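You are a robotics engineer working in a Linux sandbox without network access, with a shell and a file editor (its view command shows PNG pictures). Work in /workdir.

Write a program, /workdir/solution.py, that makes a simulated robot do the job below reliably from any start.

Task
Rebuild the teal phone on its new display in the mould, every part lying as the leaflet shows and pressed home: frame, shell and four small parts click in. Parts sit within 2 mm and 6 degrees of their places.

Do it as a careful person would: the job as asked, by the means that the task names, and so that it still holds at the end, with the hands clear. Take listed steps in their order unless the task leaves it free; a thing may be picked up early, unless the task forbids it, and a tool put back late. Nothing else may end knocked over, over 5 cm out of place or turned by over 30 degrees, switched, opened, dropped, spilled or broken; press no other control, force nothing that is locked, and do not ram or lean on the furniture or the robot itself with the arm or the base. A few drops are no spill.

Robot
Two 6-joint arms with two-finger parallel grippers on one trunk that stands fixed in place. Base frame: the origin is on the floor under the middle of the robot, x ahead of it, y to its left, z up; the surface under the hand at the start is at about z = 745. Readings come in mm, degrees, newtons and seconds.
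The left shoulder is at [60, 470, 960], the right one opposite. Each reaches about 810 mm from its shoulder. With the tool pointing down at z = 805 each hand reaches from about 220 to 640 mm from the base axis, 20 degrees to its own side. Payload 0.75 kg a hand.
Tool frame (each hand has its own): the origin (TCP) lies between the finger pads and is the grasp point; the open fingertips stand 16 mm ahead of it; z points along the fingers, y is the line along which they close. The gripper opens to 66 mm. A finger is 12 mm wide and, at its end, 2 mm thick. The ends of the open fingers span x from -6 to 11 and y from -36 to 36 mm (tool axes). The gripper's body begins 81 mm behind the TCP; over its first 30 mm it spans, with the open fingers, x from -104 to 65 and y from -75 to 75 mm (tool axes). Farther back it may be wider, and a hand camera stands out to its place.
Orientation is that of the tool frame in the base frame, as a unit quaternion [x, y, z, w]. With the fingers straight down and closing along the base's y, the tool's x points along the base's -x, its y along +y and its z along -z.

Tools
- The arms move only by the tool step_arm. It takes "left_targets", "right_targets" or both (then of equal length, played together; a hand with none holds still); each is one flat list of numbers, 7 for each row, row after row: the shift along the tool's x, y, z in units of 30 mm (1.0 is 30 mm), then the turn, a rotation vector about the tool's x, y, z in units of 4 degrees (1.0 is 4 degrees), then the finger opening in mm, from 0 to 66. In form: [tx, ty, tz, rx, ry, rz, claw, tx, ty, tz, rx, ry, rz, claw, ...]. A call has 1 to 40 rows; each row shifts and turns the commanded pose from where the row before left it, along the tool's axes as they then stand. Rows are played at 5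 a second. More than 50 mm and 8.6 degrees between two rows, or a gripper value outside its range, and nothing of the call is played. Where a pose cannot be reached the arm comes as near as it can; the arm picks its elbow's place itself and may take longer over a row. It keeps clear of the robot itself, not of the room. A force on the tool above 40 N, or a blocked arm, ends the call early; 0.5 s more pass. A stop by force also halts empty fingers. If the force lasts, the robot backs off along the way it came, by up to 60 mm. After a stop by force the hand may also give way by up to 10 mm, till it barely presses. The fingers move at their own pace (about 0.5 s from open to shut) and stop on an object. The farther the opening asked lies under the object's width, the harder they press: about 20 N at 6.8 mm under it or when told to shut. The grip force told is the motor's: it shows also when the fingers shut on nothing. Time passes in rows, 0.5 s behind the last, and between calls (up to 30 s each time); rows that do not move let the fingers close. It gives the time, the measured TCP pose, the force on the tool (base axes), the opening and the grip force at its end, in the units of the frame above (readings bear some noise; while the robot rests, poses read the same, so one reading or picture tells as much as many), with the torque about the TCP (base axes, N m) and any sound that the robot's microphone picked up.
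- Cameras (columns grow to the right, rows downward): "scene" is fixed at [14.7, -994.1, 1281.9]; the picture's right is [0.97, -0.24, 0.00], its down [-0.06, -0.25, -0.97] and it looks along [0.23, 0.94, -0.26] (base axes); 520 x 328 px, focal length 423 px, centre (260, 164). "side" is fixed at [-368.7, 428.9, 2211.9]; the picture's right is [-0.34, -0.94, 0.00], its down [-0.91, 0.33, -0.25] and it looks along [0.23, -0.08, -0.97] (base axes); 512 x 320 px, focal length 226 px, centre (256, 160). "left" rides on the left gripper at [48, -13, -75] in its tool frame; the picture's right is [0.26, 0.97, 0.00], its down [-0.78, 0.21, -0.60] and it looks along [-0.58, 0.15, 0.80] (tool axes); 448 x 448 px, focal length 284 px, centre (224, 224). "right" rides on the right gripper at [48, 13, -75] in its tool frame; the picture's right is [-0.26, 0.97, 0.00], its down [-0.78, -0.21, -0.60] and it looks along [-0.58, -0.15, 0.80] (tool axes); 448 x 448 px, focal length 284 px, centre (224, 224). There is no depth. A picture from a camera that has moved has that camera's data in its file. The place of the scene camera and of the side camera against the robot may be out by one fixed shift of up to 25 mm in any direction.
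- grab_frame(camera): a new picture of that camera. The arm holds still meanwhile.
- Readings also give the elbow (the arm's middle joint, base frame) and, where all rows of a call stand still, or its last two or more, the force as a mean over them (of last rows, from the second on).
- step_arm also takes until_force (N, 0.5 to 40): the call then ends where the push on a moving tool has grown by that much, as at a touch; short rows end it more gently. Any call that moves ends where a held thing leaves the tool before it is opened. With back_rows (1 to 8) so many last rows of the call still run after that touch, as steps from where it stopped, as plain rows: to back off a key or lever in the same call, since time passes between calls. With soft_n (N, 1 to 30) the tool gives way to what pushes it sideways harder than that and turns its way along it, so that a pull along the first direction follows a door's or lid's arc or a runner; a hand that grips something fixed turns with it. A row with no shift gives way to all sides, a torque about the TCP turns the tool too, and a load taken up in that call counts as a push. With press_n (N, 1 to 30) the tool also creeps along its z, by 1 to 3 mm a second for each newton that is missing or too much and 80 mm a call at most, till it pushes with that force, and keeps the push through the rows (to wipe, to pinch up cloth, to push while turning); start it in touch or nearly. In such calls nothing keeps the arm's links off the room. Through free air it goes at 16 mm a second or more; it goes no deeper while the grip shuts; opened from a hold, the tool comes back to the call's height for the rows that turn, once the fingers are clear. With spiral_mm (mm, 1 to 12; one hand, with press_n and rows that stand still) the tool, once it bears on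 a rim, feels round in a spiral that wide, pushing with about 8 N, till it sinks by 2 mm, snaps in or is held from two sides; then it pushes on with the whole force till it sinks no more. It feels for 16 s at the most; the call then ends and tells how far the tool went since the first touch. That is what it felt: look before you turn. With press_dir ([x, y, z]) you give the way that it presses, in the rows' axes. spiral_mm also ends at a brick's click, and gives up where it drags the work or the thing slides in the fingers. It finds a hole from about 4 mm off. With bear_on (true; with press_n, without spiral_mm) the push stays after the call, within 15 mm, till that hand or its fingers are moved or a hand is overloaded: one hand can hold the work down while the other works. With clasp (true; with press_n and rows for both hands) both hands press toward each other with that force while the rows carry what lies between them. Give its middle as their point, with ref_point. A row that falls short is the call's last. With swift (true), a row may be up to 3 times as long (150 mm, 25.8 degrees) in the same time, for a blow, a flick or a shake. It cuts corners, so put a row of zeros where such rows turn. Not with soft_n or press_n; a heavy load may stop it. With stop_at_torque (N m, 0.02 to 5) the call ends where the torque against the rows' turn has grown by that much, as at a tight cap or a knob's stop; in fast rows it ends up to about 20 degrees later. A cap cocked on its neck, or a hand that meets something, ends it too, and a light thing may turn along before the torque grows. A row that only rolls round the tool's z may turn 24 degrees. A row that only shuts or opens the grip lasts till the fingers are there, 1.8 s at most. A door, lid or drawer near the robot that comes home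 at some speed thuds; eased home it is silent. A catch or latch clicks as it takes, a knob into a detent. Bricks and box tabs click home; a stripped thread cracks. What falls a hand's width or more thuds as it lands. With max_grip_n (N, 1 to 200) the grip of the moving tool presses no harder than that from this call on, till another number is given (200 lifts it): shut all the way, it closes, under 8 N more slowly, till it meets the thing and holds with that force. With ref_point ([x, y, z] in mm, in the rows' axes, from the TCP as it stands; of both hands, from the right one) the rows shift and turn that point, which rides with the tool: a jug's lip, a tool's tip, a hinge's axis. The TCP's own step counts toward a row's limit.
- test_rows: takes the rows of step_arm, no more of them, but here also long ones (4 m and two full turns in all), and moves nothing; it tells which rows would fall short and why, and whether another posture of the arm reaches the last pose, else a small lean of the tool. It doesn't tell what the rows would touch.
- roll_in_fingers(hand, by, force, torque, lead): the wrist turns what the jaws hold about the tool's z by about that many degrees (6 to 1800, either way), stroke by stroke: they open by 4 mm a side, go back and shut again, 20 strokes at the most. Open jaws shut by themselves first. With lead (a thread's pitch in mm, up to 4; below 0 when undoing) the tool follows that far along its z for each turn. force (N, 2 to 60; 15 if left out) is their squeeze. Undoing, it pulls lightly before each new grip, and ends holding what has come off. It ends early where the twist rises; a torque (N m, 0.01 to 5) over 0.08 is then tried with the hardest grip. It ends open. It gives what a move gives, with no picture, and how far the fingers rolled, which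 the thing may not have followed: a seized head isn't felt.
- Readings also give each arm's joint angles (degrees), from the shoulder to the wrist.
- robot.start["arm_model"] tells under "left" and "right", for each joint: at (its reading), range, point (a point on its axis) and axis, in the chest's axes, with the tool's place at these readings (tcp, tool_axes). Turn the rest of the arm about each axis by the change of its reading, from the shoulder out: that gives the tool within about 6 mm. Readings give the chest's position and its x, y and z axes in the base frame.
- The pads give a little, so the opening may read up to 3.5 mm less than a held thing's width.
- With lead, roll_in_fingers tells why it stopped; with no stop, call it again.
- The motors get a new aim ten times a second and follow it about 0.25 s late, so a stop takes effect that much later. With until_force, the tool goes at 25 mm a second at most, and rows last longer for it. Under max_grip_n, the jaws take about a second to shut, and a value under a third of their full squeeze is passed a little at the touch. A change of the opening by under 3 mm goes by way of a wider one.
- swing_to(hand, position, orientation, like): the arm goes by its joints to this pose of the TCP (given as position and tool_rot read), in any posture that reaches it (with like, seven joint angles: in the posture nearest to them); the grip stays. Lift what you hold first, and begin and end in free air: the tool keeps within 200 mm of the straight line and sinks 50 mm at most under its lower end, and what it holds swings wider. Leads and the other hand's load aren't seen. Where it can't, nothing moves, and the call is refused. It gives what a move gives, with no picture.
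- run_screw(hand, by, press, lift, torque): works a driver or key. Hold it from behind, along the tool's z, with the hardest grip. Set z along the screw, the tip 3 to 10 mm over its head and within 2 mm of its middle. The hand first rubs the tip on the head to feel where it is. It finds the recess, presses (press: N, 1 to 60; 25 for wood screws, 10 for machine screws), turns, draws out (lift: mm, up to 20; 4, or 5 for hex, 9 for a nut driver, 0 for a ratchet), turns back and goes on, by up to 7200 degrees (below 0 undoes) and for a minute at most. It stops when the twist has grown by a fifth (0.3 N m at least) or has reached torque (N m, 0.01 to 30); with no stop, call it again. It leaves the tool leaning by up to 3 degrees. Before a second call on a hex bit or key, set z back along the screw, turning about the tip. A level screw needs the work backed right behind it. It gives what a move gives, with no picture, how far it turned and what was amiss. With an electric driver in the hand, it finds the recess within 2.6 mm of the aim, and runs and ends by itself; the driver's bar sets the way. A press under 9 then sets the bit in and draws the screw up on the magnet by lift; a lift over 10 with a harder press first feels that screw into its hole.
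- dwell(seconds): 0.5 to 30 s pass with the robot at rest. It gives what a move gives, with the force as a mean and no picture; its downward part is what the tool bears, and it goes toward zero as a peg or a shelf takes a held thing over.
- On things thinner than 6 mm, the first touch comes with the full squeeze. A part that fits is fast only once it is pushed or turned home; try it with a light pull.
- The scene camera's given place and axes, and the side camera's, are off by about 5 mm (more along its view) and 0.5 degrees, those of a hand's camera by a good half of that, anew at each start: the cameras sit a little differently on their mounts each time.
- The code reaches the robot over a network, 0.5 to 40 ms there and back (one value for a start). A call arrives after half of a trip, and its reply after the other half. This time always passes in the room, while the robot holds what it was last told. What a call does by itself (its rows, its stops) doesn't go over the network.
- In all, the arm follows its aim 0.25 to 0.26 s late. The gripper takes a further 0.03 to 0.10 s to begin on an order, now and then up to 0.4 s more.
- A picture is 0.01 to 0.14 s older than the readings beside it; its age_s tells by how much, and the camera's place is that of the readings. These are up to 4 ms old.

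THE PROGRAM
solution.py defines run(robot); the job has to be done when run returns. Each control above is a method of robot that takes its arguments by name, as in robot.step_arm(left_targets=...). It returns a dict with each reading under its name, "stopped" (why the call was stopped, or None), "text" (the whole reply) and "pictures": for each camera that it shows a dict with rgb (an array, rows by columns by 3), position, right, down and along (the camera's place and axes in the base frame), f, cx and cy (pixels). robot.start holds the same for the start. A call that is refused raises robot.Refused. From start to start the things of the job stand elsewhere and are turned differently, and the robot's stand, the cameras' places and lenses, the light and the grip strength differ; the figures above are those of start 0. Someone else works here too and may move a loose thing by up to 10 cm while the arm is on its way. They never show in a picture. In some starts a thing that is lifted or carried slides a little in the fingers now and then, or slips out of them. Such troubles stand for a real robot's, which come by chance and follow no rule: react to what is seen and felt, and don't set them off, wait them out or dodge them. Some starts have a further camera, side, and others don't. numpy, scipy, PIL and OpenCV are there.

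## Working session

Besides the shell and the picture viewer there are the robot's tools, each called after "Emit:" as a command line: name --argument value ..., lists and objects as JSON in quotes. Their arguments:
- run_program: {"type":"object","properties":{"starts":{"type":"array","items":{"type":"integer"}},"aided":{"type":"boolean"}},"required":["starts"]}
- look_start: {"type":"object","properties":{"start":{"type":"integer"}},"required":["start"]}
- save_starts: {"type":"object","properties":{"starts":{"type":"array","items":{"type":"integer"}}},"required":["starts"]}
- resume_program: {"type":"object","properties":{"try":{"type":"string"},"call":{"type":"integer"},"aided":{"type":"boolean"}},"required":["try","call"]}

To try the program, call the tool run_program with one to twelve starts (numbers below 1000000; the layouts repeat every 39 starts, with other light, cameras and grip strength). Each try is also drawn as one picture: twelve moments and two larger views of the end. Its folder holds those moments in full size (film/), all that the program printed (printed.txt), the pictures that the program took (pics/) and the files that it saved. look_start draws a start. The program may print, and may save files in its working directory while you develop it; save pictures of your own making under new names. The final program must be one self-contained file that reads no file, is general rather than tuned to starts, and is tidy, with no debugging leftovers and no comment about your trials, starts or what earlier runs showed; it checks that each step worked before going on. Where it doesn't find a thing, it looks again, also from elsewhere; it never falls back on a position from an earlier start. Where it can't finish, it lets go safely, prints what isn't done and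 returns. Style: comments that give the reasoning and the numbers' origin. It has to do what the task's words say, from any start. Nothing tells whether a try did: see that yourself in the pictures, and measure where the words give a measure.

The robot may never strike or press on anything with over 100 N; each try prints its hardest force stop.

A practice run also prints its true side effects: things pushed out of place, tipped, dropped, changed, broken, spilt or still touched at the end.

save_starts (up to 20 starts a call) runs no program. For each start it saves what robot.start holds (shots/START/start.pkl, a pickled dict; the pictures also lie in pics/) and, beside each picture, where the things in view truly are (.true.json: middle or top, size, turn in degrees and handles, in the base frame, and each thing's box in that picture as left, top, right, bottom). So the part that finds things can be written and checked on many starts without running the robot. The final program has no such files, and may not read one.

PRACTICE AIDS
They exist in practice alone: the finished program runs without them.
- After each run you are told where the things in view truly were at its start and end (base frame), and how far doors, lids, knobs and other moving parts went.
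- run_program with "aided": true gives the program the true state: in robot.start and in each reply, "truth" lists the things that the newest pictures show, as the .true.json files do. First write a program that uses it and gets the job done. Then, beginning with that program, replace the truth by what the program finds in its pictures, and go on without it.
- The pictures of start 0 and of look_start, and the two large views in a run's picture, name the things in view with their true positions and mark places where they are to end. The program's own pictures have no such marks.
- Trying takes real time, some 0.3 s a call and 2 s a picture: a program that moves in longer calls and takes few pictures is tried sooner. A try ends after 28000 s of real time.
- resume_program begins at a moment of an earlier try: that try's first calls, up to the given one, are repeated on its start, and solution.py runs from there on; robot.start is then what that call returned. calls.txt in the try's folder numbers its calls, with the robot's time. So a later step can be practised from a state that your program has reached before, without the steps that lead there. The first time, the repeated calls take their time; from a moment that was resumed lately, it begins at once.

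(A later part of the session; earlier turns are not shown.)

```bash
cd /workdir; ls src; wc -l src/*; cat lg.sh; cat x12.py; for s in 0 2 3; do echo "=== $s"; ./lg.sh 032_start$s "STUCK|CRASH|TROUBLE|AGAIN|MEND|SPRUNG|DONE|FORCED|HAULED|Trace|Error" 200 | head -50; done
```

```text
a_base.py
b_arm.py
c_model.py
d_things.py
e_vision.py
f_hand.py
g_bench.py
g_relief.py
h_job.py
i_run.py
old_b_arm.txt
z_dev.py
    67 src/a_base.py
   129 src/b_arm.py
    72 src/c_model.py
   108 src/d_things.py
   247 src/e_vision.py
   240 src/f_hand.py
   211 src/g_bench.py
   215 src/g_relief.py
   576 src/h_job.py
    15 src/i_run.py
   105 src/old_b_arm.txt
    73 src/z_dev.py
  2058 total
#!/bin/sh
# lg.sh RUN pattern
grep -E "$2" runs/$1/log.txt | sed -E 's/^([0-9]+) [0-9]+s /\1 /; s/(\.[0-9])[0-9]/\1/g; s/the right tool went since the first touch//; s/\] None/]/' | cut -c1-${3:-130}
NOM=dict(display=768,frame=771,vib=772,ear=772,main=772,shield=772,charge=772,jack=772,selfie=773,cam=773,speaker=773,batt=773,shell=774,glass=778)
def is_home(step,aside,high):
    t=TRUTH[TN[step.part]];return t['centre'][2]<=NOM[step.part] and (t.get('tilt') or 0)<=1
MISS=dict(vib=2,selfie=3,ear=1,jack=2,charge=1,batt=1);RNG=[None]
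_put=Job.put
def put(self,hand,step):
    if MISS.get(step.part,0)>0:
        MISS[step.part]-=1;a=RNG[0].uniform(0,7);self.trim=1.15*np.array([np.cos(a),np.sin(a)]);log('FORCED',self.trim);self.forced=True
    elif getattr(self,'forced',0):self.trim=np.zeros(2);self.forced=False
    _put(self,hand,step)
Job.put=put
_settle=Job.settle
def settle(self,hand,step,clicks):
    return _settle(self,hand,step,clicks) and not MISS.get(step.part,0)
Job.settle=settle
def run(robot):
  try:
    RNG[0]=np.random.default_rng(int(abs(robot.start['left_position'][0])*10+abs(robot.start['right_position'][1])*10))
    J=Job(robot);J.prepare()
    for step in STEPS:
        J.fit(step);log('DONE',step.part)
    J.persist(J.bring,J.left,'mould',flat(500,130,TABLE,-90),22);log('HAULED',J.clicks())
    J.persist(J.bring,J.left,'mould',WORK['mould'],22);log('HAULED',J.clicks())
    J.finish();log('FINISHED',J.clicks(),len(J.done))
  except (Trouble,Stuck) as e:log('STUCK',repr(e))
  except Exception:
    import traceback;log('CRASH',traceback.format_exc())
  finally:dump()
=== 0
152 DONE display
232 DONE frame
276 FORCED [1.1 0.0]
324 FORCED [-0.3 -1.1]
349 AGAIN vib [0.2 -0.5]
370 TROUBLE vib Astray [296.4 18.5 768.8]
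387 DONE vib
436 FORCED [-1.0 -0.3]
462 AGAIN selfie [-0.3 -0.4]
485 FORCED [-0.6 0.9]
509 AGAIN selfie [-0.7 0.5]
532 FORCED [0.7 -0.8]
559 DONE selfie
604 FORCED [0.3 -1.0]
689 DONE ear
756 DONE main
824 TROUBLE shield Trouble the mould is not where it was
837 TROUBLE shield Trouble the mould is not where it was
850 TROUBLE shield Trouble the mould is not where it was
863 TROUBLE shield Trouble the mould is not where it was
876 TROUBLE shield Trouble the mould is not where it was
889 TROUBLE shield Trouble the mould is not where it was
902 TROUBLE shield Trouble the mould is not where it was
915 TROUBLE shield Trouble the mould is not where it was
928 TROUBLE shield Trouble the mould is not where it was
941 TROUBLE shield Trouble the mould is not where it was
954 TROUBLE shield Trouble the mould is not where it was
967 TROUBLE shield Trouble the mould is not where it was
980 TROUBLE shield Trouble the mould is not where it was
993 TROUBLE shield Trouble the mould is not where it was
1006 TROUBLE shield Trouble the mould is not where it was
1019 TROUBLE shield Trouble the mould is not where it was
1032 TROUBLE shield Trouble the mould is not where it was
1045 TROUBLE shield Trouble the mould is not where it was
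1058 TROUBLE shield Trouble the mould is not where it was
1071 TROUBLE shield Trouble the mould is not where it was
1084 TROUBLE shield Trouble the mould is not where it was
1097 AGAIN shield [0.5 -0.3]
1217 TROUBLE shield Trouble the mould is not where it was
1230 AGAIN shield [0.8 -0.6]
1291 STUCK Stuck('the shield lid could not be fitted')
=== 2
156 DONE display
237 DONE frame
282 FORCED [1.1 0.0]
307 AGAIN vib [0.4 -0.0]
313 TROUBLE vib Astray [295.1 10.3 769.2]
330 AGAIN vib [-0.1 -0.2]
351 FORCED [0.2 1.1]
378 DONE vib
426 FORCED [0.1 -1.1]
452 AGAIN selfie [-0.2 -0.8]
473 FORCED [1.1 0.2]
498 AGAIN selfie [0.7 0.2]
520 FORCED [1.1 0.0]
547 AGAIN selfie [0.2 0.0]
597 DONE selfie
642 FORCED [0.9 0.7]
668 AGAIN ear [0.5 0.6]
716 AGAIN ear [0.1 0.6]
734 TROUBLE ear Astray [279.5 17.8 770.5]
773 TROUBLE ear Astray [253.5 -13.9 768.1]
833 TROUBLE ear Astray [273.7 -50.4 768.2]
890 TROUBLE ear Astray [237.4 -45.5 755.3]
949 TROUBLE ear Astray [240.3 -44.5 755.3]
987 TROUBLE ear Astray [287.7 -64.2 767.1]
1047 TROUBLE ear Astray [280.6 -124.1 754.8]
1110 TROUBLE ear Astray [241.9 -73.4 754.6]
1168 TROUBLE ear Astray [238.8 -75.0 754.5]
1221 TROUBLE ear Astray [236.1 -77.1 754.3]
1276 TROUBLE ear Astray [238.0 -78.9 754.2]
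1335 TROUBLE ear Astray [263.8 -128.4 754.1]
1394 TROUBLE ear Astray [237.0 -121.0 753.7]
1465 TROUBLE ear Astray [237.0 -52.4 753.4]
1525 TROUBLE ear Astray [237.8 -64.5 753.1]
1577 TROUBLE ear Astray [247.0 -126.2 752.4]
1637 TROUBLE ear Astray [311.3 -72.4 752.2]
1698 TROUBLE ear Astray [236.4 -102.1 752.0]
1765 TROUBLE ear Astray [258.0 -11.2 764.1]
1807 TROUBLE ear Astray [308.4 -8.3 765.1]
1856 TROUBLE ear Astray [263.4 -9.5 764.1]
1871 STUCK Stuck('there is no room on the table')
=== 3
179 DONE display
280 DONE frame
324 TROUBLE vib Astray [290.4 11.2 779.2]
393 TROUBLE vib Astray [259.8 -39.7 768.4]
448 TROUBLE vib Astray [240.0 -70.5 756.2]
511 TROUBLE vib Astray [244.9 -117.7 756.6]
546 TROUBLE vib Astray [246.5 -117.0 756.6]
616 TROUBLE vib Astray [315.0 -71.5 756.6]
683 TROUBLE vib Astray [267.1 -59.9 768.9]
737 TROUBLE vib Astray [228.1 -130.8 757.0]
785 TROUBLE vib Astray [228.4 -129.6 757.1]
820 TROUBLE vib Astray [228.7 -127.5 757.1]
854 TROUBLE vib Astray [229.2 -128.2 757.2]
897 TROUBLE vib Astray [229.7 -127.7 757.3]
967 TROUBLE vib Astray [338.8 -70.9 757.2]
1011 TROUBLE vib Astray [349.3 -99.5 757.6]
1051 TROUBLE vib Astray [350.1 -98.6 757.7]
1111 TROUBLE vib Astray [269.7 -67.7 770.2]
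1175 TROUBLE vib Astray [272.8 -150.8 757.9]
1220 TROUBLE vib Astray [279.1 -121.3 758.0]
1298 TROUBLE vib Astray [322.0 -106.8 758.0]
1354 TROUBLE vib Astray [320.4 -105.8 758.1]
1418 TROUBLE vib Astray [274.4 -144.7 758.2]
1452 TROUBLE vib Astray [236.8 -73.5 758.1]
1513 TROUBLE vib Astray [236.0 -71.9 758.2]
1576 TROUBLE vib Astray [240.0 -133.5 758.2]
1578 TROUBLE vib Trouble stopped in row 19 (right hand): the arm was blocked (hand on the robot's body); the commanded pose is now the measured one
1587 STUCK Stuck('the vibration motor could not be fitted')
```

```bash
cd /workdir; cat src/h_job.py
```

```text
# ---------------------------------------------------------------- the job

# The steps in the leaflet's order.
# host, at: what a part lies on, and where. yaw: 0 or 180 grips across its width, 90 along its length.
# depth: how far the fingertips stay over its underside (enough to clear the pockets' 1.1 mm rims, where it is thick enough).
# lead: the height over its place at which it meets its guides. stop: the height down to which it goes freely while held.
Step = namedtuple('Step', 'part host at yaw depth lead stop clicks')
STEPS = [Step('display', 'mould', (0, 0, 23), 0, -1.4, 4.5, 0, False),
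         Step('frame', 'mould', (0, 0, 25.05), 0, -0.9, 3.5, 1.3, True),
         Step('vib', 'frame', (-55.4, 18.6, 1.2), 180, 1.8, 1.1, 0, False),
         Step('selfie', 'frame', (-55.4, -15, 1.5), 180, 1.7, 1.1, 0, False),
         Step('ear', 'frame', (-55.4, 2.2, 1), 90, 1.7, 1.1, 0, False),
         Step('main', 'frame', (-34.35, 0, 1), 180, -0.6, 3.5, 2, False),
         Step('shield', 'main', (-3, -9, 1.25), 180, 0.5, 1.8, 1.3, True),
         Step('cam', 'main', (-5.1, 14.05, 1.1), 90, 1.4, 0.8, 0, True),
         Step('charge', 'frame', (49.55, 2.1, 1.3), 0, 1.8, 3.2, 0, False),
         Step('speaker', 'frame', (49.7, -18.5, 1.4), 90, 2, 1.1, 0, True),
         Step('jack', 'frame', (52.3, 20.05, 1.3), 0, 2, 1.1, 0, False),
         Step('batt', 'frame', (8.8, 0, 1.5), 0, 2, 1.1, 0, False),
         Step('shell', 'frame', (0, 0, 1.5), 0, 2, 3, 1, True),
         Step('glass', 'shell', (-39.5, 14, 6.55), 180, 1.1, 0.8, 0, True)]

# Neither hand reaches both the module rest and the mould where they stand, so both are slid here for the work.
WORK = dict(mould=flat(285, -38, TABLE, -90), modules=flat(440, -280, TABLE, -90))
EXPECTED = dict(panels=(500, 340), mould=(530, 120), modules=(500, -130))  # where to look first

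# The charging board's edges end too near the next pockets' rims, so it is held by the outer end of its socket.
SOCKET = Slab(7.3, -2.1, 5, 8.2, 0, 0.8, 3.35, METAL)
TURN = (40, -48)  # the leans, one way and the other, at which the gripper's body still clears the table by about 8 mm

# tool: its pose in the part's axes. proper: whether the part can be put in its place while so held.
# over_table: how high the fingertips then are over the bare table, if that is what the part lies on.
Grasp = namedtuple('Grasp', 'tool width opening proper over_table')


def grasps(step, block):
    """The ways to grip a part from above, each with its drawback as a number and how far it may be raised."""
    slab = block.slab if block else SOCKET if step.part == 'charge' else SHAPES[step.part][0]
    depth = 0.4 * slab.z1 if block else step.depth
    for swivel, drawback in ((0, 0), (-180, 1), (90, 3), (-90, 3))[:2 if slab is SOCKET else 4]:
        yaw = step.yaw + swivel
        length, width = slab.plan[2:4][::-1 if yaw % 180 else 1]
        proper = swivel % 180 == 0 or REPEATS.get(step.part, 180) < 180
        for shift in (0, -0.23, 0.23):
            for gap in (6, 4.5) if slab is SOCKET else (12, 8, 6, 4.5):
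                if width + gap < 68:
                    tool = gripping(flat(*slab.plan[:2], 0, yaw) @ flat(x=shift * length), 0, depth)
                    # The fingertips must catch at least the last 0.7 mm of the part's flank.
                    yield (Grasp(tool, width, min(width + gap, 66), proper and not block, depth - slab.z0),
                           drawback + 6 * abs(shift) + 8 / gap + 3 * (not proper),
                           (1.95 if step.part == 'frame' else slab.z1) - 0.7 - depth)


@cache
def quarter_turns(slab, on_side):
    """The ways to grip a block with a leaning hand, each with the tool's pose that sets it down a quarter turned."""
    sides, height, ways = np.array(slab.plan[2:4]), slab.z1, []
    for yaw in (0,) if on_side else sorted((0, 180, 90, -90), key=lambda yaw: sides[::-1 if yaw % 180 else 1][0]):
        length, width = sides[::-1 if yaw % 180 else 1]
        # The fingertips are 10 mm wide. Their low corner goes this far short of the block's middle, so that the
        # pads still cover the middle, and the block hangs nearly down to the table when the other corner is the low one.
        short, lean = np.clip(0.55 * height, 1.5, 4), np.radians(TURN[0])
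        tool = gripping(flat(yaw=yaw) @ flat(x=short - 5 * np.cos(lean)), 0, 5 * np.sin(lean), TURN[0])
        hanging = max(short + length / 2 - 5 * np.sin(np.radians(-TURN[1])), 5 * np.sin(np.radians(-TURN[1])))
        ways.append((Grasp(tool, width, width + 14, False, 0), gripping(flat(yaw=yaw), 0, hanging, TURN[1])))
    return ways


def is_home(step, aside, high):
    return aside < 1.3 and high < 0.4


class Job:
    def __init__(self, robot):
        self.bench, self.left, self.right = Bench(), Hand(robot, 'left'), Hand(robot, 'right')
        self.busy, self.done = None, []
        self.home = {}  # where each station that has been slid stood before
        self.arranged = False  # whether the mould and the module rest stand at their places of work
        self.gripped = None  # the held part's pose in the tool when it was gripped, or last seen to have slid
        self.proper = False  # whether the held part can be put in its place as it is held
        self.last = None  # where the part in work was last known to be
        self.trim = np.zeros(2)  # how far beside its place that part is aimed, as its earlier misses have taught

    def use(self, hand):
        """Only one hand is over the work at a time; the other waits far to its own side."""
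        if self.busy not in (hand, None):
            self.busy.travel(pose((330, -420 * self.busy.mirror, 950), DOWN))
        self.busy = hand
        return hand

    def persist(self, action, *arguments, tries=4):
        """Repeat an action that meets with trouble, each time from free air."""
        for tries_left in range(tries - 1, -1, -1):
            try:
                return action(*arguments)
            except Trouble as trouble:
                log('TROUBLE', action.__name__, trouble)
                self.back_off()
                if not tries_left:
                    raise Stuck(str(trouble)) from None

    def back_off(self):
        hand = self.busy
        with suppress(Trouble):
            if not hand.part and hand.opening > hand.grip + 3:  # it still grips the mould, or a part that it was about to lift
                hand.fingers(hand.opening + 10)
        with suppress(Trouble):
            hand.swing(flat(z=max(15, TABLE + 70 - hand.tip[2])) @ hand.pose)

    def calibrate(self, hand):
        """Learn how the camera sits on the hand from the fingers, against a background that shows them well."""
        for x, y in ((350, 400), (430, 330), (330, 250)):
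            self.use(hand).swing(pose((x, -y * hand.mirror, 950), DOWN))
            views = []
            for opening in (40, 66):
                hand.fingers(opening)
                views.append(hand.look())
            if hand.calibrate(views) > 0.75:
                return

    def find(self, hand, station):
        """Locate a station anew, and note if someone has moved it from its place of work."""
        before = hand.place.get(station, flat(*EXPECTED[station]))
        self.bench.locate(self.use(hand), station, before[:2, 3], EXPECTED[station])
        if station in WORK and norm((hand.place[station] - before)[:2, 3]) > 35:
            self.arranged = False
            self.left.unsure.add('mould')

    def prepare(self):
        for hand in (self.right, self.left):
            self.persist(self.calibrate, hand)
        for hand, station in ((self.left, 'panels'), (self.right, 'modules')):
            self.persist(self.find, hand, station)
        self.left.unsure.add('mould')

    def arrange(self):
        """Bring the module rest and the mould to their places of work."""
        self.bring(self.right, 'modules', WORK['modules'], 20)
        self.bring(self.left, 'mould', WORK['mould'], 12)
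        self.right.place['mould'] = self.left.place['mould']
        self.right.loosen('mould', 15, 6, 3)
        self.right.unsure.add('mould')
        self.arranged = True

    def bring(self, hand, station, goal, tolerance):
        """Slide a station until it stands within so many mm, and degrees, of goal."""
        if station in hand.unsure:
            self.find(hand, station)
        for _ in range(3):
            off = inv(goal) @ hand.place[station]
            if max(norm(off[:2, 3]), abs(yaw_of(off))) > tolerance:
                self.slide(hand, station, goal)

    def slide(self, hand, station, goal):
        """Slide a station over the table: a rest by the fingertips' friction on a bare spot, the heavier mould gripped."""
        if station != 'mould':
            handle, yaw, span = ((48, -52, 4.3), 90, 0) if station == 'modules' else ((0, -45, 4.1), 90, 0)
        elif 'display' in self.done:  # by the uppermost panel alone: squeezing the stack would spring its clips
            handle, yaw, span = (-20, 0, 28.5 if 'shell' in self.done else 23), 0, 59
        else:
            handle, yaw, span = (-20, 0, 17.5), 0, 44

        def tool(place, lean):
            return gripping(place @ flat(*handle), yaw, 0, lean)

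        start = self.use(hand).place[station]
        goal = flat(*goal[:2, 3], start[2, 3], yaw_of(goal))
        lean = max(range(-40, 41, 5), key=lambda a: min(30, *(hand.spare(tool(p, a)) for p in (start, goal))) - abs(a) / 10)
        hand.grip = opening = min(span + 14, 66) if span else 30
        hand.travel(hand.above(tool(start, lean), 40))
        self.bench.confirm(hand, station)
        start = hand.place[station]
        self.home.setdefault(station, start)
        hand.run_in(tool(start, lean), 20)
        self.bench.confirm(hand, station)
        start, clicks = hand.place[station], self.clicks()
        left = hand.creep(tool(start, lean), 0 if span else -3)
        hand.relax()
        log('slide', station, lean, left)
        if left > (2 if span else 4):
            raise Trouble(f'something is in the way on the {NAMES[station]}')
        hand.unsure.add(station)
        if span:
            hand.fingers(0)
            if abs(hand.opening - span) > 3:
                hand.fingers(opening)
                raise Trouble('the mould was not gripped')
        hand.haul(flat(*goal[:2, 3], start[2, 3], yaw_of(goal)) @ inv(start), 2 if span else 4)
        if self.clicks() < clicks:
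            log('SPRUNG')
            self.push_home(hand, clicks, 8)
        hand.fingers(opening)
        hand.rise(40)
        self.bench.locate(hand, station, goal[:2, 3], start[:2, 3])
        log('now', station, hand.place[station][:3, 3], yaw_of(hand.place[station]), hand.bias)

    def seat(self, step):
        """A part's place in the mould's axes."""
        return self.bench.parts['mould'].get(step.host, np.eye(4)) @ flat(*step.at)

    def choose_grasp(self, hand, step, place, relief):
        """The best grasp for which the fingers have room, raised as far as the ground demands; None if there is none."""
        choices = []
        for grasp, drawback, headroom in grasps(step, self.bench.blocks.get(step.part)):
            lift = max(0, -relief.room(place @ grasp.tool, grasp.opening, grasp.width))
            if lift < headroom and hand.spare(place @ grasp.tool) > 10:
                over_table = grasp.over_table + lift if relief.is_on_table(place) else None
                choices.append((drawback + 2 * lift, grasp._replace(tool=flat(z=lift) @ grasp.tool, over_table=over_table)))
        return min(choices, key=lambda choice: choice[0])[1] if choices else None

    def choose_turn(self, hand, block, place, relief, margin):
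        """A quarter turn for a block on the bare table, if there is room and reach for one with so many mm to spare."""
        for grasp, release in quarter_turns(block.slab, block.on_side) if relief.is_on_table(place) else ():
            if all(relief.is_free(tool, grasp.opening, margin) and hand.spare(tool) > 15 + 2 * margin
                   for tool in (place @ grasp.tool, place @ release)):
                return grasp, release
        return None

    def fetch(self, hand, step):
        """Bring a part from wherever it lies to just over its place, or else one stage nearer to that."""
        bench, part = self.bench, step.part
        lying, block = bench.parts[bench.station_of(part)], bench.blocks.get(part)
        if radius(part) < 14 and tilt_of(lying[part]) < 12:  # too slight a tilt to be sure of in so small a part
            lying[part] = level(lying[part])
        place, relief = bench.pose_of(hand, part), bench.relief(hand, part)
        self.last = place
        quarter = block and self.choose_turn(hand, block, place, relief, 3)
        if quarter:
            return self.turn_over(hand, part, place, *quarter)
        grasp = self.choose_grasp(hand, step, place, relief)
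        log('grasp', part, *(() if grasp is None else (carry(grasp.tool, TIP), yaw_of(grasp.tool), *grasp[1:])))
        clearings = (spot for spot in relief.clearings(part, place, 12) if hand.spare(gripping(spot, 0)) > 15)
        if not grasp:
            goals = (spot for spot in clearings if spot[2, 3] < corners(part, place)[:, 2].min() + 2)
        elif grasp.proper:
            goals = iter([hand.place['mould'] @ self.seat(step)])
        elif block:
            yaws = sorted(range(-180, 180, 15), key=lambda yaw: abs(wrap(yaw - yaw_of(place))))
            goals = (goal for spot in islice(clearings, 0, None, 3) if relief.is_on_table(spot)
                     for goal in (flat(*spot[:3, 3], yaw) for yaw in yaws)
                     if self.choose_turn(hand, block, goal, relief, 10) and hand.spare(goal @ grasp.tool) > 25)
        else:
            goals = (spot for spot in clearings if hand.spare(spot @ grasp.tool) > 15)
        goal = next(goals, None)
        if goal is None:
            raise Stuck('there is no room on the table')
        log('goal', goal[:3, 3], yaw_of(goal))
        route = relief.route(part, place, goal, hand.shoulder)
        bench.survey(hand, part, route)
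        if not grasp:
            return self.pull_clear(hand, part, place, goal)
        self.pick(hand, part, grasp)
        self.convey(hand, goal, route, relief)
        if not grasp.proper:
            self.lay_down(hand, goal @ inv(hand.held))

    def turn_over(self, hand, part, place, grasp, release):
        """Turn a part by a quarter where it lies: from its back onto its side, or from there face up."""
        log('turn', part, place[:3, 3], yaw_of(place), yaw_of(grasp.tool), hand.joints(place @ grasp.tool), hand.joints(place @ release))
        self.bench.survey(hand, part, np.array([place[:2, 3]] * 2))
        self.pick(hand, part, grasp)
        hand.travel(hand.above(place @ release, 24), TABLE + 35)
        self.lay_down(hand, place @ release)

    def pull_clear(self, hand, part, place, goal):
        """Slide a part that can't be gripped a little way towards a clearing, with the fingertips on its lower side."""
< truncated lines 268-301 >
...ay(place)

    def set_aside(self, hand):
        """Lay a part that can't be put in its place on a clearing, however it sits in the fingers."""
        relief, near = self.bench.relief(hand, None), flat(*-80 * hand.outward(hand.tip)) @ level(hand.tool @ hand.held)
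        for spot in relief.clearings(hand.part, near, 12):
            tool = gripping(flat(*spot[:3, 3]), yaw_of(hand.tool) + 180, 2)
            if spot[2, 3] < relief.table + 6 and hand.spare(tool) > 25:
                hand.travel(hand.above(tool, 24), TABLE + 50, 25)
                return self.lay_down(hand, tool)
        raise Stuck('there is no room on the table')

    def pick(self, hand, part, grasp):
        bench = self.bench
        station = bench.station_of(part)
        lying = bench.parts[station]

        def goal():
            return bench.pose_of(hand, part) @ grasp.tool

        def check(doubted=False):
            view, known = bench.watch(hand, station, bench.corners_of(hand, part) if doubted else None)
            wide = doubted and grasp.over_table is not None  # away from the stations, the hand knows less well where it is
            at, fit = bench.measure([view], station, part, lying[part], LYING * (1 + 3 * wide), (14,) * wide + (7, 3, 2))
            if fit.share > 0.3:
                lying[part] = at
            # A stray may hardly show against what it lies on; then the grip will tell.
            if not bench.finds and not known and fit.share < 0.6:
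                hand.unsure.add(station)
                raise Trouble(f'the {NAMES[station]} is not where it was')
            if not bench.finds and fit.share <= 0.3:
                raise Astray(bench.pose_of(hand, part))

        hand.grip = grasp.opening
        hand.travel(hand.above(goal(), 28), TABLE + 45, max_grip_n=200)
        check(True)
        hand.run_in(goal(), 14)
        check()
        if grasp.over_table is not None:  # the table's height is known to only 1.5 mm, so it is felt for
            higher = hand.creep(goal(), -grasp.over_table - 3.5) + grasp.over_table
            log('felt', higher, hand.free, hand.bearing())
            lying[part] = flat(z=np.clip(higher, -3, 3)) @ lying[part]
            if grasp.over_table > 0.5:
                hand.relax()
                hand.rise(24)
                hand.run_in(goal(), 14)
            check()
        left = hand.creep(goal(), 0.15)
        if hand.bearing() < 2.5 or left > 2.5:  # else the fingertips are on what the part lies on, and best stay there
            hand.relax()
        log('at part', part, twist(inv(goal()) @ hand.tool), left, hand.bearing())
        hand.fingers(0, 8)
        if hand.bearing() > 0:
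            hand.relax()
        if not -2.5 < hand.opening - grasp.width < 1.5:
            log('MISSED', hand.opening)
            hand.fingers(grasp.opening)
            hand.rise(30)
            raise Astray(bench.pose_of(hand, part))
        bench.watch(hand, station, bench.corners_of(hand, part))
        # The fingers centre and square the part; only its place along them and its pitch are as it lay.
        off = twist(inv(hand.tool) @ goal()) * (1, 0, 1, 0, 1, 0)
        hand.part, hand.held, hand.span = part, untwist(off) @ inv(grasp.tool), hand.opening
        self.gripped, self.proper = hand.held, grasp.proper
        del lying[part]
        log('gripped', hand.opening - grasp.width, off[::2])
        hand.rise(9)

    def convey(self, hand, goal, route, relief):
        """Carry the held part along a route, 8 mm over whatever lies beneath, so that a slip is only a short fall."""
        start = hand.tool @ hand.held
        waist, *_, wrist = hand.joints(goal @ inv(hand.held)) - hand.joints(hand.tool)
        swivel = waist - wrist + wrap(yaw_of(goal) - yaw_of(start) - waist + wrist)  # the way round that the wrist allows
        count = 4 * int(np.ceil(max(length_of(route) / 20, abs(swivel) / 12, 1))) + 1
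        places = [flat(*point, 0, yaw_of(start) + swivel * k) for point, k in zip(along(route, count), np.linspace(0, 1, count))]
        ground = [relief.under(hand.part, place, 8).max() for place in places]
        for k in range(0, count, 4):
            place = flat(z=max(ground[max(k - 4, 0):k + 5]) + 8) @ places[k]
            hand.go(place @ inv(hand.held))
            hop(self, hand, k, count, place)

    def check_grip(self, hand, view):
        """See in a picture taken at the mould how the held part sits in the fingers."""
        tool = inv(hand.place['mould']) @ hand.tool
        axes = np.kron(np.eye(2), self.gripped[:3, :3].T)
        (firm, as_gripped), (slid, as_slid) = (
            self.bench.measure([view], 'mould', hand.part, tool @ self.gripped, axes @ leeway @ axes.T)
            for leeway in (spread(0.3, 0.1, 0.2, 0.3, 1, 0.3), spread(3, 0.1, 2, 0.3, 6, 0.3)))
        # A looser fit always gains a few edge points by chance; only a clear gain means that the part has slid (down).
        if as_slid.share > 0.5 and as_slid.count > 1.3 * as_gripped.count + 4 and (slid - tool @ self.gripped)[2, 3] < 1:
            hand.held = self.gripped = inv(tool) @ slid
            log('SLID', hand.part)
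        elif as_gripped.share > 0.5:
            hand.held = inv(tool) @ firm

    def put(self, hand, step):
        """Set the held part into its place. A landing is good to about 0.5 mm, so it may take a few."""
        def goal(height=0):
            return hand.place['mould'] @ self.seat(step) @ flat(*self.trim, height) @ inv(hand.held)

        def miss():
            return (inv(goal() @ hand.held) @ hand.tool @ hand.held)[:3, 3]

        clicks = self.clicks()
        hand.travel(hand.above(goal(step.lead), 26), TABLE + 40, 25)
        for tries_left in range(4, -1, -1):
            self.check_grip(hand, self.bench.confirm(hand, 'mould'))
            hand.run_in(goal(step.lead), 14)
            self.check_grip(hand, self.bench.confirm(hand, 'mould'))
            hand.creep(goal(step.lead))
            log('at lead', step.part, miss(), hand.bearing())
            if self.clicks() == clicks:
                hand.creep(goal(), -1, False)
            log('down', miss(), hand.bearing())
            for _ in range(4 * step.clicks):
                if self.clicks() == clicks and hand.bearing() < 7:
                    hand.push(1.5)
                    log('  push', miss(), hand.bearing())
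            hand.relax()
            log('relaxed', miss(), hand.bearing())
            self.check_grip(hand, self.bench.watch(hand, 'mould')[0])
            aside, high = np.abs(miss()[:2]).max(), miss()[2] - step.stop
            log('seen', miss(), truth(step.part))
            if self.clicks() > clicks or aside < 0.4 or aside < 1 and high < 0.6 or not tries_left:
                break
            hand.rise(24)
        hand.part = None
        hand.fingers(hand.span + 7)
        log('opened', hand.opening - hand.span)
        self.bench.parts['mould'][step.part] = self.seat(step)
        hand.rise(22)

    def clicks(self):
        return self.left.clicks + self.right.clicks

    def inspect(self, hand, step):
        """Measure a part in the mould from four sides, as flatly as reach allows, since it is its height that matters.

        Gives how far its corners lie beside their places, and its middle over its place."""
        lying, seat, tools, views = self.bench.parts['mould'], hand.place['mould'] @ self.seat(step), [], []
        for yaw in (0, 90, 180, 270):
            leaning = (gripping(seat, yaw, 0, lean) @ flat(12, 0, -22 - radius(step.part) / 2) for lean in (-24, -16, -8, 0))
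            tools += islice((tool for tool in leaning if hand.spare(tool) > 25
                             and on_mat(carry(tool, fingers_and_body(66, 66)), -OVERHANG).all()), 1)
        hand.grip, wrist = 66, hand.joints(hand.tool)[5]
        for tool in sorted(tools, key=lambda tool: -wrist * hand.joints(tool)[5]):
            hand.travel(tool, TABLE + 45)
            views.append(self.bench.confirm(hand, 'mould', self.bench.corners_of(hand, step.part)))
        lying.pop(step.part)
        if lying:
            self.bench.follow_phone(views)
        at, fit = self.bench.measure(views, 'mould', step.part, self.seat(step), PROPPED)
        if fit.share < 0.4:
            raise Astray(seat)
        lying[step.part], off = at, inv(self.seat(step)) @ at
        aside = np.abs((corners(step.part, off) - corners(step.part, np.eye(4)))[:, :2]).max()
        log('INSPECT', step.part, fit.share, twist(off), aside, len(views), truth(step.part))
        return aside, off[2, 3]

    def push_home(self, hand, clicks, pushes):
        """Push harder, so many times at most, until so many clips hold. Too much force springs a clip again."""
        for _ in range(pushes):
            if self.clicks() < clicks:
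                hand.push(1.5)
                log('  press', hand.bearing())
        hand.relax()

    def press(self, hand, step, clicks):
        """Press on a part's middle with the shut fingertips."""
        top = max(slab.z1 for slab in SHAPES[step.part] if not slab.wall and norm(slab.plan[:2]) < 1)
        goal = gripping(level(hand.place['mould'] @ self.bench.parts['mould'][step.part]), step.yaw - 180, top)
        hand.travel(hand.above(goal, 28), TABLE + 45)
        hand.fingers(0)
        hand.run_in(goal, 10)
        proud = self.clicks() >= clicks  # its clip has taken, yet it stands high
        hand.creep(goal, -3)
        log('touch', step.part, hand.tip - carry(goal, TIP), hand.bearing())
        self.push_home(hand, clicks + proud, 2 if proud else 8 if radius(step.part) > 50 else 4)
        hand.rise(22)

    def is_near_seat(self, step):
        at = self.bench.parts['mould'].get(step.part)
        if at is None or step.part in self.bench.blocks:
            return False
        off = inv(self.seat(step)) @ at
        return norm(off[:3, 3]) < 5 and abs(wrap(yaw_of(off), REPEATS.get(step.part, 360))) < 12

    def settle(self, hand, step, clicks):
        """See whether a part at its place is home, pressing it if it has clips."""
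        lying = self.bench.parts['mould']
        for presses in range(1 + 3 * step.clicks):
            if presses:
                self.press(hand, step, clicks)
            aside, high = self.inspect(hand, step)
            home, clipped = is_home(step, aside, high), step.clicks and self.clicks() >= clicks
            # A clipped part can't be taken out again. And a click may have been cancelled out by another clip's springing.
            if clipped and presses or home and (clipped or presses == 3 * step.clicks):
                lying[step.part] = flat(*lying[step.part][:2, 3], self.seat(step)[2, 3], yaw_of(lying[step.part]))
                return True
            if aside > 1.5 and not clipped:
                break
        self.trim = np.clip(self.trim - 0.5 * (inv(self.seat(step)) @ lying[step.part])[:2, 3] * (aside < 2.5), -0.8, 0.8)
        log('AGAIN', step.part, self.trim)
        return False

    def mend(self, hand):
        """If a clip has been heard to spring open, press the clipped parts again, the latest first."""
        clipped = [step for step in STEPS if step.clicks and step.part in self.done]
        for step in reversed(clipped):
            if self.clicks() < len(clipped):
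                log('MEND', step.part)
                self.press(hand, step, self.clicks())

    def fit(self, step):
        """Do one step of the leaflet, and see that it is done."""
        bench, part = self.bench, step.part
        hand = self.left if part in WAITING['panels'] else self.right
        clicks, troubles, self.trim, bench.finds = self.clicks() + step.clicks, 0, np.zeros(2), []
        for _ in range(50):
            try:
                if not self.arranged and not hand.part:
                    self.arrange()
                elif self.use(hand).unsure:
                    self.find(hand, min(hand.unsure))
                elif hand.part and (troubles > 2 or not self.proper or not self.arranged):
                    self.set_aside(hand)
                elif hand.part:
                    self.put(hand, step)
                elif not bench.station_of(part):
                    bench.seek(hand, part, self.last)
                elif self.is_near_seat(step) and self.settle(hand, step, clicks):
                    self.done.append(part)
                    with suppress(Stuck):
                        self.persist(self.mend, hand)
                    return
                else:
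                    self.reach_for(hand, step)
                    self.fetch(hand, step)
                    troubles = 0
            except Trouble as trouble:
                log('TROUBLE', part, type(trouble).__name__, trouble.args[0][:3, 3] if isinstance(trouble, Astray) else trouble)
                troubles += 1
                if isinstance(trouble, Astray):
                    self.last = trouble.args[0]
                if isinstance(trouble, Astray) or troubles > 2 and bench.finds and not hand.part:  # it may be a false find
                    troubles = 0
                    for lying in bench.parts.values():
                        lying.pop(part, None)
                self.back_off()
        raise Stuck(f'the {NAMES[part]} could not be fitted')

    def reach_for(self, hand, step):
        """Get ready to fetch a part: pull its rest nearer if need be, and look at the mould, which a panel will hide."""
        station, lying = self.bench.station_of(step.part), self.bench.pose_of(hand, step.part)
        short = 60 - hand.spare(gripping(level(lying), step.yaw, 30))
        if short > 5 and station == 'panels' and self.bench.parts[station][step.part][2, 3] > 3:
            self.slide(hand, station, flat(*-(short + 15) * hand.outward(lying[:3, 3])) @ hand.place[station])
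        if step.part in ('display', 'shell', 'glass') and station != 'mould':
            hand.travel(hand.above(gripping(hand.place['mould'] @ self.seat(step), step.yaw), 60), TABLE + 80)
            self.bench.confirm(hand, 'mould')

    def finish(self):
        """Let go of whatever is held, slide the stations back to where they stood, and take the hands clear."""
        if self.busy.part:
            with suppress(Trouble, Stuck):
                self.set_aside(self.busy)
        for station, hand in (('panels', self.left), ('mould', self.left), ('modules', self.right)):
            if station in self.home:
                home = self.home[station]  # at the very end of the arm's reach, it stops a little short
                short = np.clip(norm((home[:3, 3] - hand.shoulder)[:2]) - 600, 0, 20)
                try:
                    self.persist(self.bring, hand, station, flat(*-short * hand.outward(home[:3, 3])) @ home, 22)
                except Stuck as reason:
                    print(f'Not done: the {NAMES[station]} is not back at its place ({reason}).')
        with suppress(Stuck):
            self.persist(self.use, None)
```

```bash
cd /workdir; sed -n 262,305p src/h_job.py; cat src/g_bench.py
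```

```text
        self.pick(hand, part, grasp)
        hand.travel(hand.above(place @ release, 24), TABLE + 35)
        self.lay_down(hand, place @ release)

    def pull_clear(self, hand, part, place, goal):
        """Slide a part that can't be gripped a little way towards a clearing, with the fingertips on its lower side."""
        body = SHAPES[part][0]
        downhill = -place[2, :2] / (norm(place[2, :2]) + 0.03)
        spot = carry(place, np.r_[0.3 * downhill * body.plan[2:4], body.z1])
        yaws = np.arange(-180, 180, 15)
        points = np.array([carry(gripping(flat(*spot), yaw), fingers_and_body(0, 0)) for yaw in yaws])
        room = np.minimum(points[..., 2] - self.bench.relief(hand, part).at(points), 3).sum(1)
        touch = gripping(flat(*spot), max(zip(room, yaws), key=lambda one: one[0] + min(hand.spare(gripping(flat(*spot), one[1])), 60))[1])
        hand.travel(hand.above(touch, 30), TABLE + 45)
        hand.fingers(0)
        hand.run_in(touch, 14)
        left, way = hand.creep(touch, -4), (goal - place)[:2, 3]
        log('pull', part, hand.tip - spot, hand.bearing(), way)
        hand.relax()
        if abs(left) < 3:  # else it isn't the part that the fingertips are on
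            place = flat(*way * min(1, 30 / norm(way))) @ place
            hand.haul(flat(*way * min(1, 30 / norm(way))), 3)
        hand.rise(30)
        raise Astray(place)

    def lay_down(self, hand, tool):
        """Set the held part on level ground, with the tool about so posed, to be gripped anew."""
        hand.go(hand.above(tool, 24))
        hand.run_in(tool, 12)
        left = hand.creep(tool, -4)
        log('laid', left, hand.free, hand.bearing())
        hand.relax()
        part, place, hand.part = hand.part, hand.tool @ hand.held, None
        hand.fingers(hand.opening + 12)
        hand.rise(30)
        if part in self.bench.blocks:
            place = place @ self.bench.blocks[part].inside
        # On its side, a part is hard to find and to tell front from back, so what is known of it is best kept.
        if not (60 < tilt_of(place) < 120 and self.bench.verify(hand, part, place)):
            raise Astray(place)

    def set_aside(self, hand):
        """Lay a part that can't be put in its place on a clearing, however it sits in the fingers."""
        relief, near = self.bench.relief(hand, None), flat(*-80 * hand.outward(hand.tip)) @ level(hand.tool @ hand.held)

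# ---------------------------------------------------------------- what is where

LYING = spread(1.5, 1.5, 0.02, 0.02, 0.02, 5)  # leeway of a part that lies flat where it is expected
PROPPED = spread(1.5, 1.5, 1.5, 6, 6, 5)  # and of one that may lean on something
NAMES = dict(panels='panel rest', modules='module rest', mould='mould', display='display', frame='mid frame',
             vib='vibration motor', selfie='selfie camera', ear='earpiece', main='main board', shield='shield lid',
             cam='main camera', charge='charging board', speaker='loudspeaker', jack='headphone jack', batt='battery',
             shell='shell', glass='camera glass')


class Bench:
    """Which parts lie on or by each station, posed in its axes; and how the hands find them."""

    def __init__(self):
        self.parts = {station: {part: flat(*at, PEDESTAL) for part, at in parts.items()}
                      for station, parts in WAITING.items()}
        self.route, self.references = None, []  # the last route surveyed, and each picture of it with its tool pose
        self.blocks = {}  # parts that don't lie face up; the pose listed for them is the block's
        self.finds = []  # where the part in work was taken to be after each search

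    def station_of(self, part):
        return next((station for station in STATIONS if part in self.parts[station]), None)

    def pose_of(self, hand, part):
        station = self.station_of(part)
        return hand.place[station] @ self.parts[station][part]

    def corners_of(self, hand, part, scale=1):
        return carry(self.pose_of(hand, part), scale * np.concatenate([slab.corners for slab in self.shape(part)]))

    def shape(self, part):
        return [self.blocks[part].slab] if part in self.blocks else SHAPES[part]

    def bodies(self, station, without=None):
        lying = [(self.shape(part), at) for part, at in self.parts[station].items() if part != without]
        return [(SHAPES[station], np.eye(4))] + lying + [(SHAPES['posts'], np.eye(4))] * (station == 'mould')

    def sight(self, hand, station, near):
        """Seek a station in a new picture, round a point, and look again from right over it. Tells whether it was found."""
        view, bodies, before = hand.look(), self.bodies(station), hand.place.get(station)
        # The bare mould, and an emptied rest, look much the same turned round; but nothing turns them far.
        yaws = np.arange(-180, 0 if station == 'mould' else 180, 8) if before is None else yaw_of(before) + np.arange(-48, 49, 8)
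        place, score = search(view, bodies, near, 0.7 * PEDESTAL, radius(station) + 12, 220, yaws, 3)
        log('sight', station, score, place[:3, 3], yaw_of(place))
        if score < 0.4 or not on_mat(place[:3, 3], -20):
            return False
        hand.loosen(station, 15, 6, 3 * (before is None))
        hand.place[station] = flat(*place[:2, 3], (place if before is None else before)[2, 3], yaw_of(place))
        if not hand.fix(view, station, bodies):
            return False
        hand.travel(hand.vantage(hand.place[station][:3, 3], 250))
        return hand.fix(hand.look(), station, bodies)

    def locate(self, hand, station, *spots):
        """Look over these spots, and then round about them, until the station is found."""
        hand.grip = hand.grip if hand.part else 66
        for near in (np.r_[np.add(spot, aside), TABLE] for aside in ((0, 0), (-60, 100), (-60, -100), (100, 0)) for spot in spots):
            if hand.spare(hand.vantage(near, 330)) > 5:
                hand.travel(hand.vantage(near, 330))
                known = dict(hand.place), hand.bias.copy(), hand.doubt.copy()
                if self.sight(hand, station, near):
                    hand.unsure.discard(station)
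                    return
                hand.place, hand.bias, hand.doubt = known  # nothing is learnt from a false sighting
        raise Trouble(f'the {NAMES[station]} was not found')

    def watch(self, hand, station, without=None):
        """Take a picture at a station and learn from it, leaving out the body with these corners, which may have moved.

        Gives the view, its camera posed in the station's axes, and whether the station was recognised."""
        view = hand.look()
        if without is not None:
            view.hide(without)
        hand.loosen(station, 0.2, 0.1)
        known = hand.fix(view, station, self.bodies(station))
        view.hidden, view.camera = view.fingers, inv(hand.place[station]) @ view.camera
        return view, known

    def confirm(self, hand, station, without=None):
        """Watch a station that has to be there."""
        view, known = self.watch(hand, station, without)
        if not known:
            hand.unsure.add(station)
            raise Trouble(f'the {NAMES[station]} is not where it was')
        return view

    def measure(self, views, station, part, at, leeway, reaches=(7, 3, 2)):
        """Fit one part, expected at this pose in a station's axes, in pictures. Gives its pose and the fit."""
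        bodies = self.bodies(station, part)
        fit = align(views, bodies + [(self.shape(part), at)], [len(bodies)], at, leeway, reaches)
        log('measure', part, fit.share, fit.count, twist(inv(at) @ fit.motion @ at))
        return fit.motion @ at, fit

    def follow_phone(self, views):
        """The phone has some play between the mould's posts: measure where it now lies."""
        lying = self.parts['mould']
        fit = align(views, self.bodies('mould'), range(1, len(lying) + 1), np.eye(4), spread(0.3, 0.3, 0.02, 0.02, 0.02, 0.2), (2, 2))
        log('phone', fit.share, twist(fit.motion))
        if fit.share > 0.6:
            lying.update({part: fit.motion @ at for part, at in lying.items()})

    def surroundings(self, hand, without=None):
        """All that a hand knows of, posed in its own axes."""
        return [(slabs, place @ at) for station, place in hand.place.items() for slabs, at in self.bodies(station, without)]

    def relief(self, hand, without):
        return Relief(self.surroundings(hand, without), np.mean([place[2, 3] for place in hand.place.values()]))

    def survey(self, hand, part, route):
        """Take pictures along the route that a part is to go. Should it slip, it shows as the difference."""
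        distance = 150 + 1.7 * radius(part)
        spacing = 0.42 * distance  # so that every spot is seen from two or three sides
        if length_of(route) < spacing:
            sideways = np.cross((0, 0, 1), hand.outward(np.r_[route[0], 0]))[:2]
            route = route.mean(0) + np.outer((-0.5, 0.5), spacing * sideways)
        self.route, self.references, hand.grip = route, [], 66
        for point in along(route, int(np.ceil(length_of(route) / spacing - 0.01)) + 1)[::-1]:
            tool = hand.vantage(np.r_[point, TABLE + 15], distance)
            hand.travel(tool, TABLE + 60, max_grip_n=200)
            view = hand.look()
            view.hide(self.corners_of(hand, part, 1.2))
            self.references.append((tool, view))

    def seek(self, hand, part, last):
        """Find a part that has gone astray, and list it with the nearest station."""
        # A small part that lies askew may show its edges poorly. Then its colours must do, by a lesser margin the second time.
        if not any(self.comb(hand, part, last, margin if radius(part) < 20 else np.inf) for margin in (5.5, 1)):
            raise Stuck(f'the {NAMES[part]} was not found')

    def comb(self, hand, part, last, margin):
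        """Search along a part's route, and then farther and farther round its last known pose."""
        bodies, hand.grip = self.surroundings(hand), 66
        stray = Stray(part, self.relief(hand, part))
        for tool, before in self.references:
            hand.travel(tool, TABLE + 60, max_grip_n=200)
            stray.add(hand.look(), bodies, before)
        refuted = []
        for aside in [None] + sorted(lattice(360, 360, 120), key=norm):
            centres = along(self.route, 6) if aside is None else [last[:2, 3] + aside]
            if aside is not None:
                tools = [hand.vantage(np.r_[centres[0] + (0, side), TABLE + 15], 190 + 1.7 * radius(part)) for side in (-30, 30)]
                if not on_mat(centres[0], -40) or min(map(hand.spare, tools)) < 5:
                    continue
                for tool in tools:
                    hand.travel(tool, TABLE + 60)
                    stray.add(hand.look(), bodies)
            for score, guess in stray.guesses(centres, 70):
                log('guess', part, score, guess[:3, 3], yaw_of(guess), tilt_of(guess), truth(part))
                # A spot is doubted more each time that it has come to nothing, and clutter more than open ground.
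                doubt = 0.5 * sum(norm(guess[:2, 3] - spot) < 6 for spot in self.finds + 4 * refuted)
                doubt += 2.5 * (np.ptp(stray.relief.under(part, level(guess), 3)) > 1)
                if score > doubt - 1.3 and on_mat(guess[:3, 3]):
                    if self.examine(hand, stray, guess, yaw_of(last), doubt - 0.3, margin):
                        return True
                    refuted.append(guess[:2, 3])
        return False

    def close_up(self, hand, part, place, relief):
        """Pictures of a place from two sides, their cameras posed in the nearest station's axes; and that station."""
        station = min(hand.place, key=lambda name: norm((hand.place[name] - place)[:2, 3]))
        outward, views, hand.grip = hand.outward(place[:3, 3]), [], 66
        height = max(place[2, 3] + 22 + radius(part) / 2, relief.under(part, level(place), 45).max() + 12)
        for side in (-80, 80):
            over = gripping(flat(*place[:2, 3], height), np.degrees(np.arctan2(outward[1], outward[0])) + side) @ flat(x=12)
            if hand.spare(over) < 5:
                over = hand.vantage(place[:3, 3] + side / 3 * np.cross((0, 0, 1), outward), 130 + radius(part))
            hand.travel(over, TABLE + 45)
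            views.append(self.watch(hand, station, corners(part, place))[0])
        return views, station

    def examine(self, hand, stray, guess, last_yaw, least, margin):
        """Look at a guess closely. Note the part if it has the least score, and shows its edges or beats that by the margin."""
        views, station = self.close_up(hand, stray.part, guess, stray.relief)
        for view in views:
            close = copy.copy(view)
            close.camera = hand.place[station] @ view.camera
            stray.add(close, self.surroundings(hand))
        score, guess = stray.guesses([guess[:2, 3]], 4 + radius(stray.part) / 4)[0]
        log('close', stray.part, score, guess[:3, 3], yaw_of(guess), tilt_of(guess))
        if tilt_of(guess) < 60:  # of the turns at which it looks the same, take the one nearest to how it was held
            guess = guess @ flat(yaw=last_yaw + wrap(yaw_of(guess) - last_yaw, REPEATS.get(stray.part, 360)) - yaw_of(guess))
        sure = score > least + margin
        return score > least and on_mat(guess[:3, 3]) and self.note(hand, stray.part, guess, views, station, stray.relief, sure)

    def verify(self, hand, part, place):
        """See whether a part lies as it was laid down, and if so note it."""
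        relief = self.relief(hand, part)
        return self.note(hand, part, place, *self.close_up(hand, part, place, relief), relief)

    def note(self, hand, part, place, views, station, relief, sure=False):
        """List a stray part with a station, if its edges show in these pictures at about this pose."""
        to_station = inv(hand.place[station])
        self.blocks.pop(part, None)
        if tilt_of(place) > 60:
            self.blocks[part], place = as_block(part, place)
        measured, fit = self.measure(views, station, part, to_station @ place, spread(1, 1, 1, 5, 5, 5), (5, 3, 2))
        if fit.share > 0.35 and fit.count >= 10:
            place = hand.place[station] @ measured
        elif not sure:
            return False
        # What is within the errors of lying flat on the ground does lie so.
        ground = relief.under(part, level(place), -0.5)
        lying = flat(*place[:2, 3], ground.max(), yaw_of(place))
        off = (corners(part, place) - corners(part, lying))[:, 2]
        if np.ptp(off) < 2 and abs(off.mean()) < 2.5 or radius(part) < 20 and np.ptp(ground) < 1.3:
            place = lying
        log('STRAY', part, station, place[:3, 3], turn_of(flat(yaw=-yaw_of(place)) @ place), yaw_of(place), self.blocks[part].on_side if part in self.blocks else 'up', truth(part))
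        self.parts[station][part] = to_station @ place
        self.finds.append(place[:2, 3])
        return True
```

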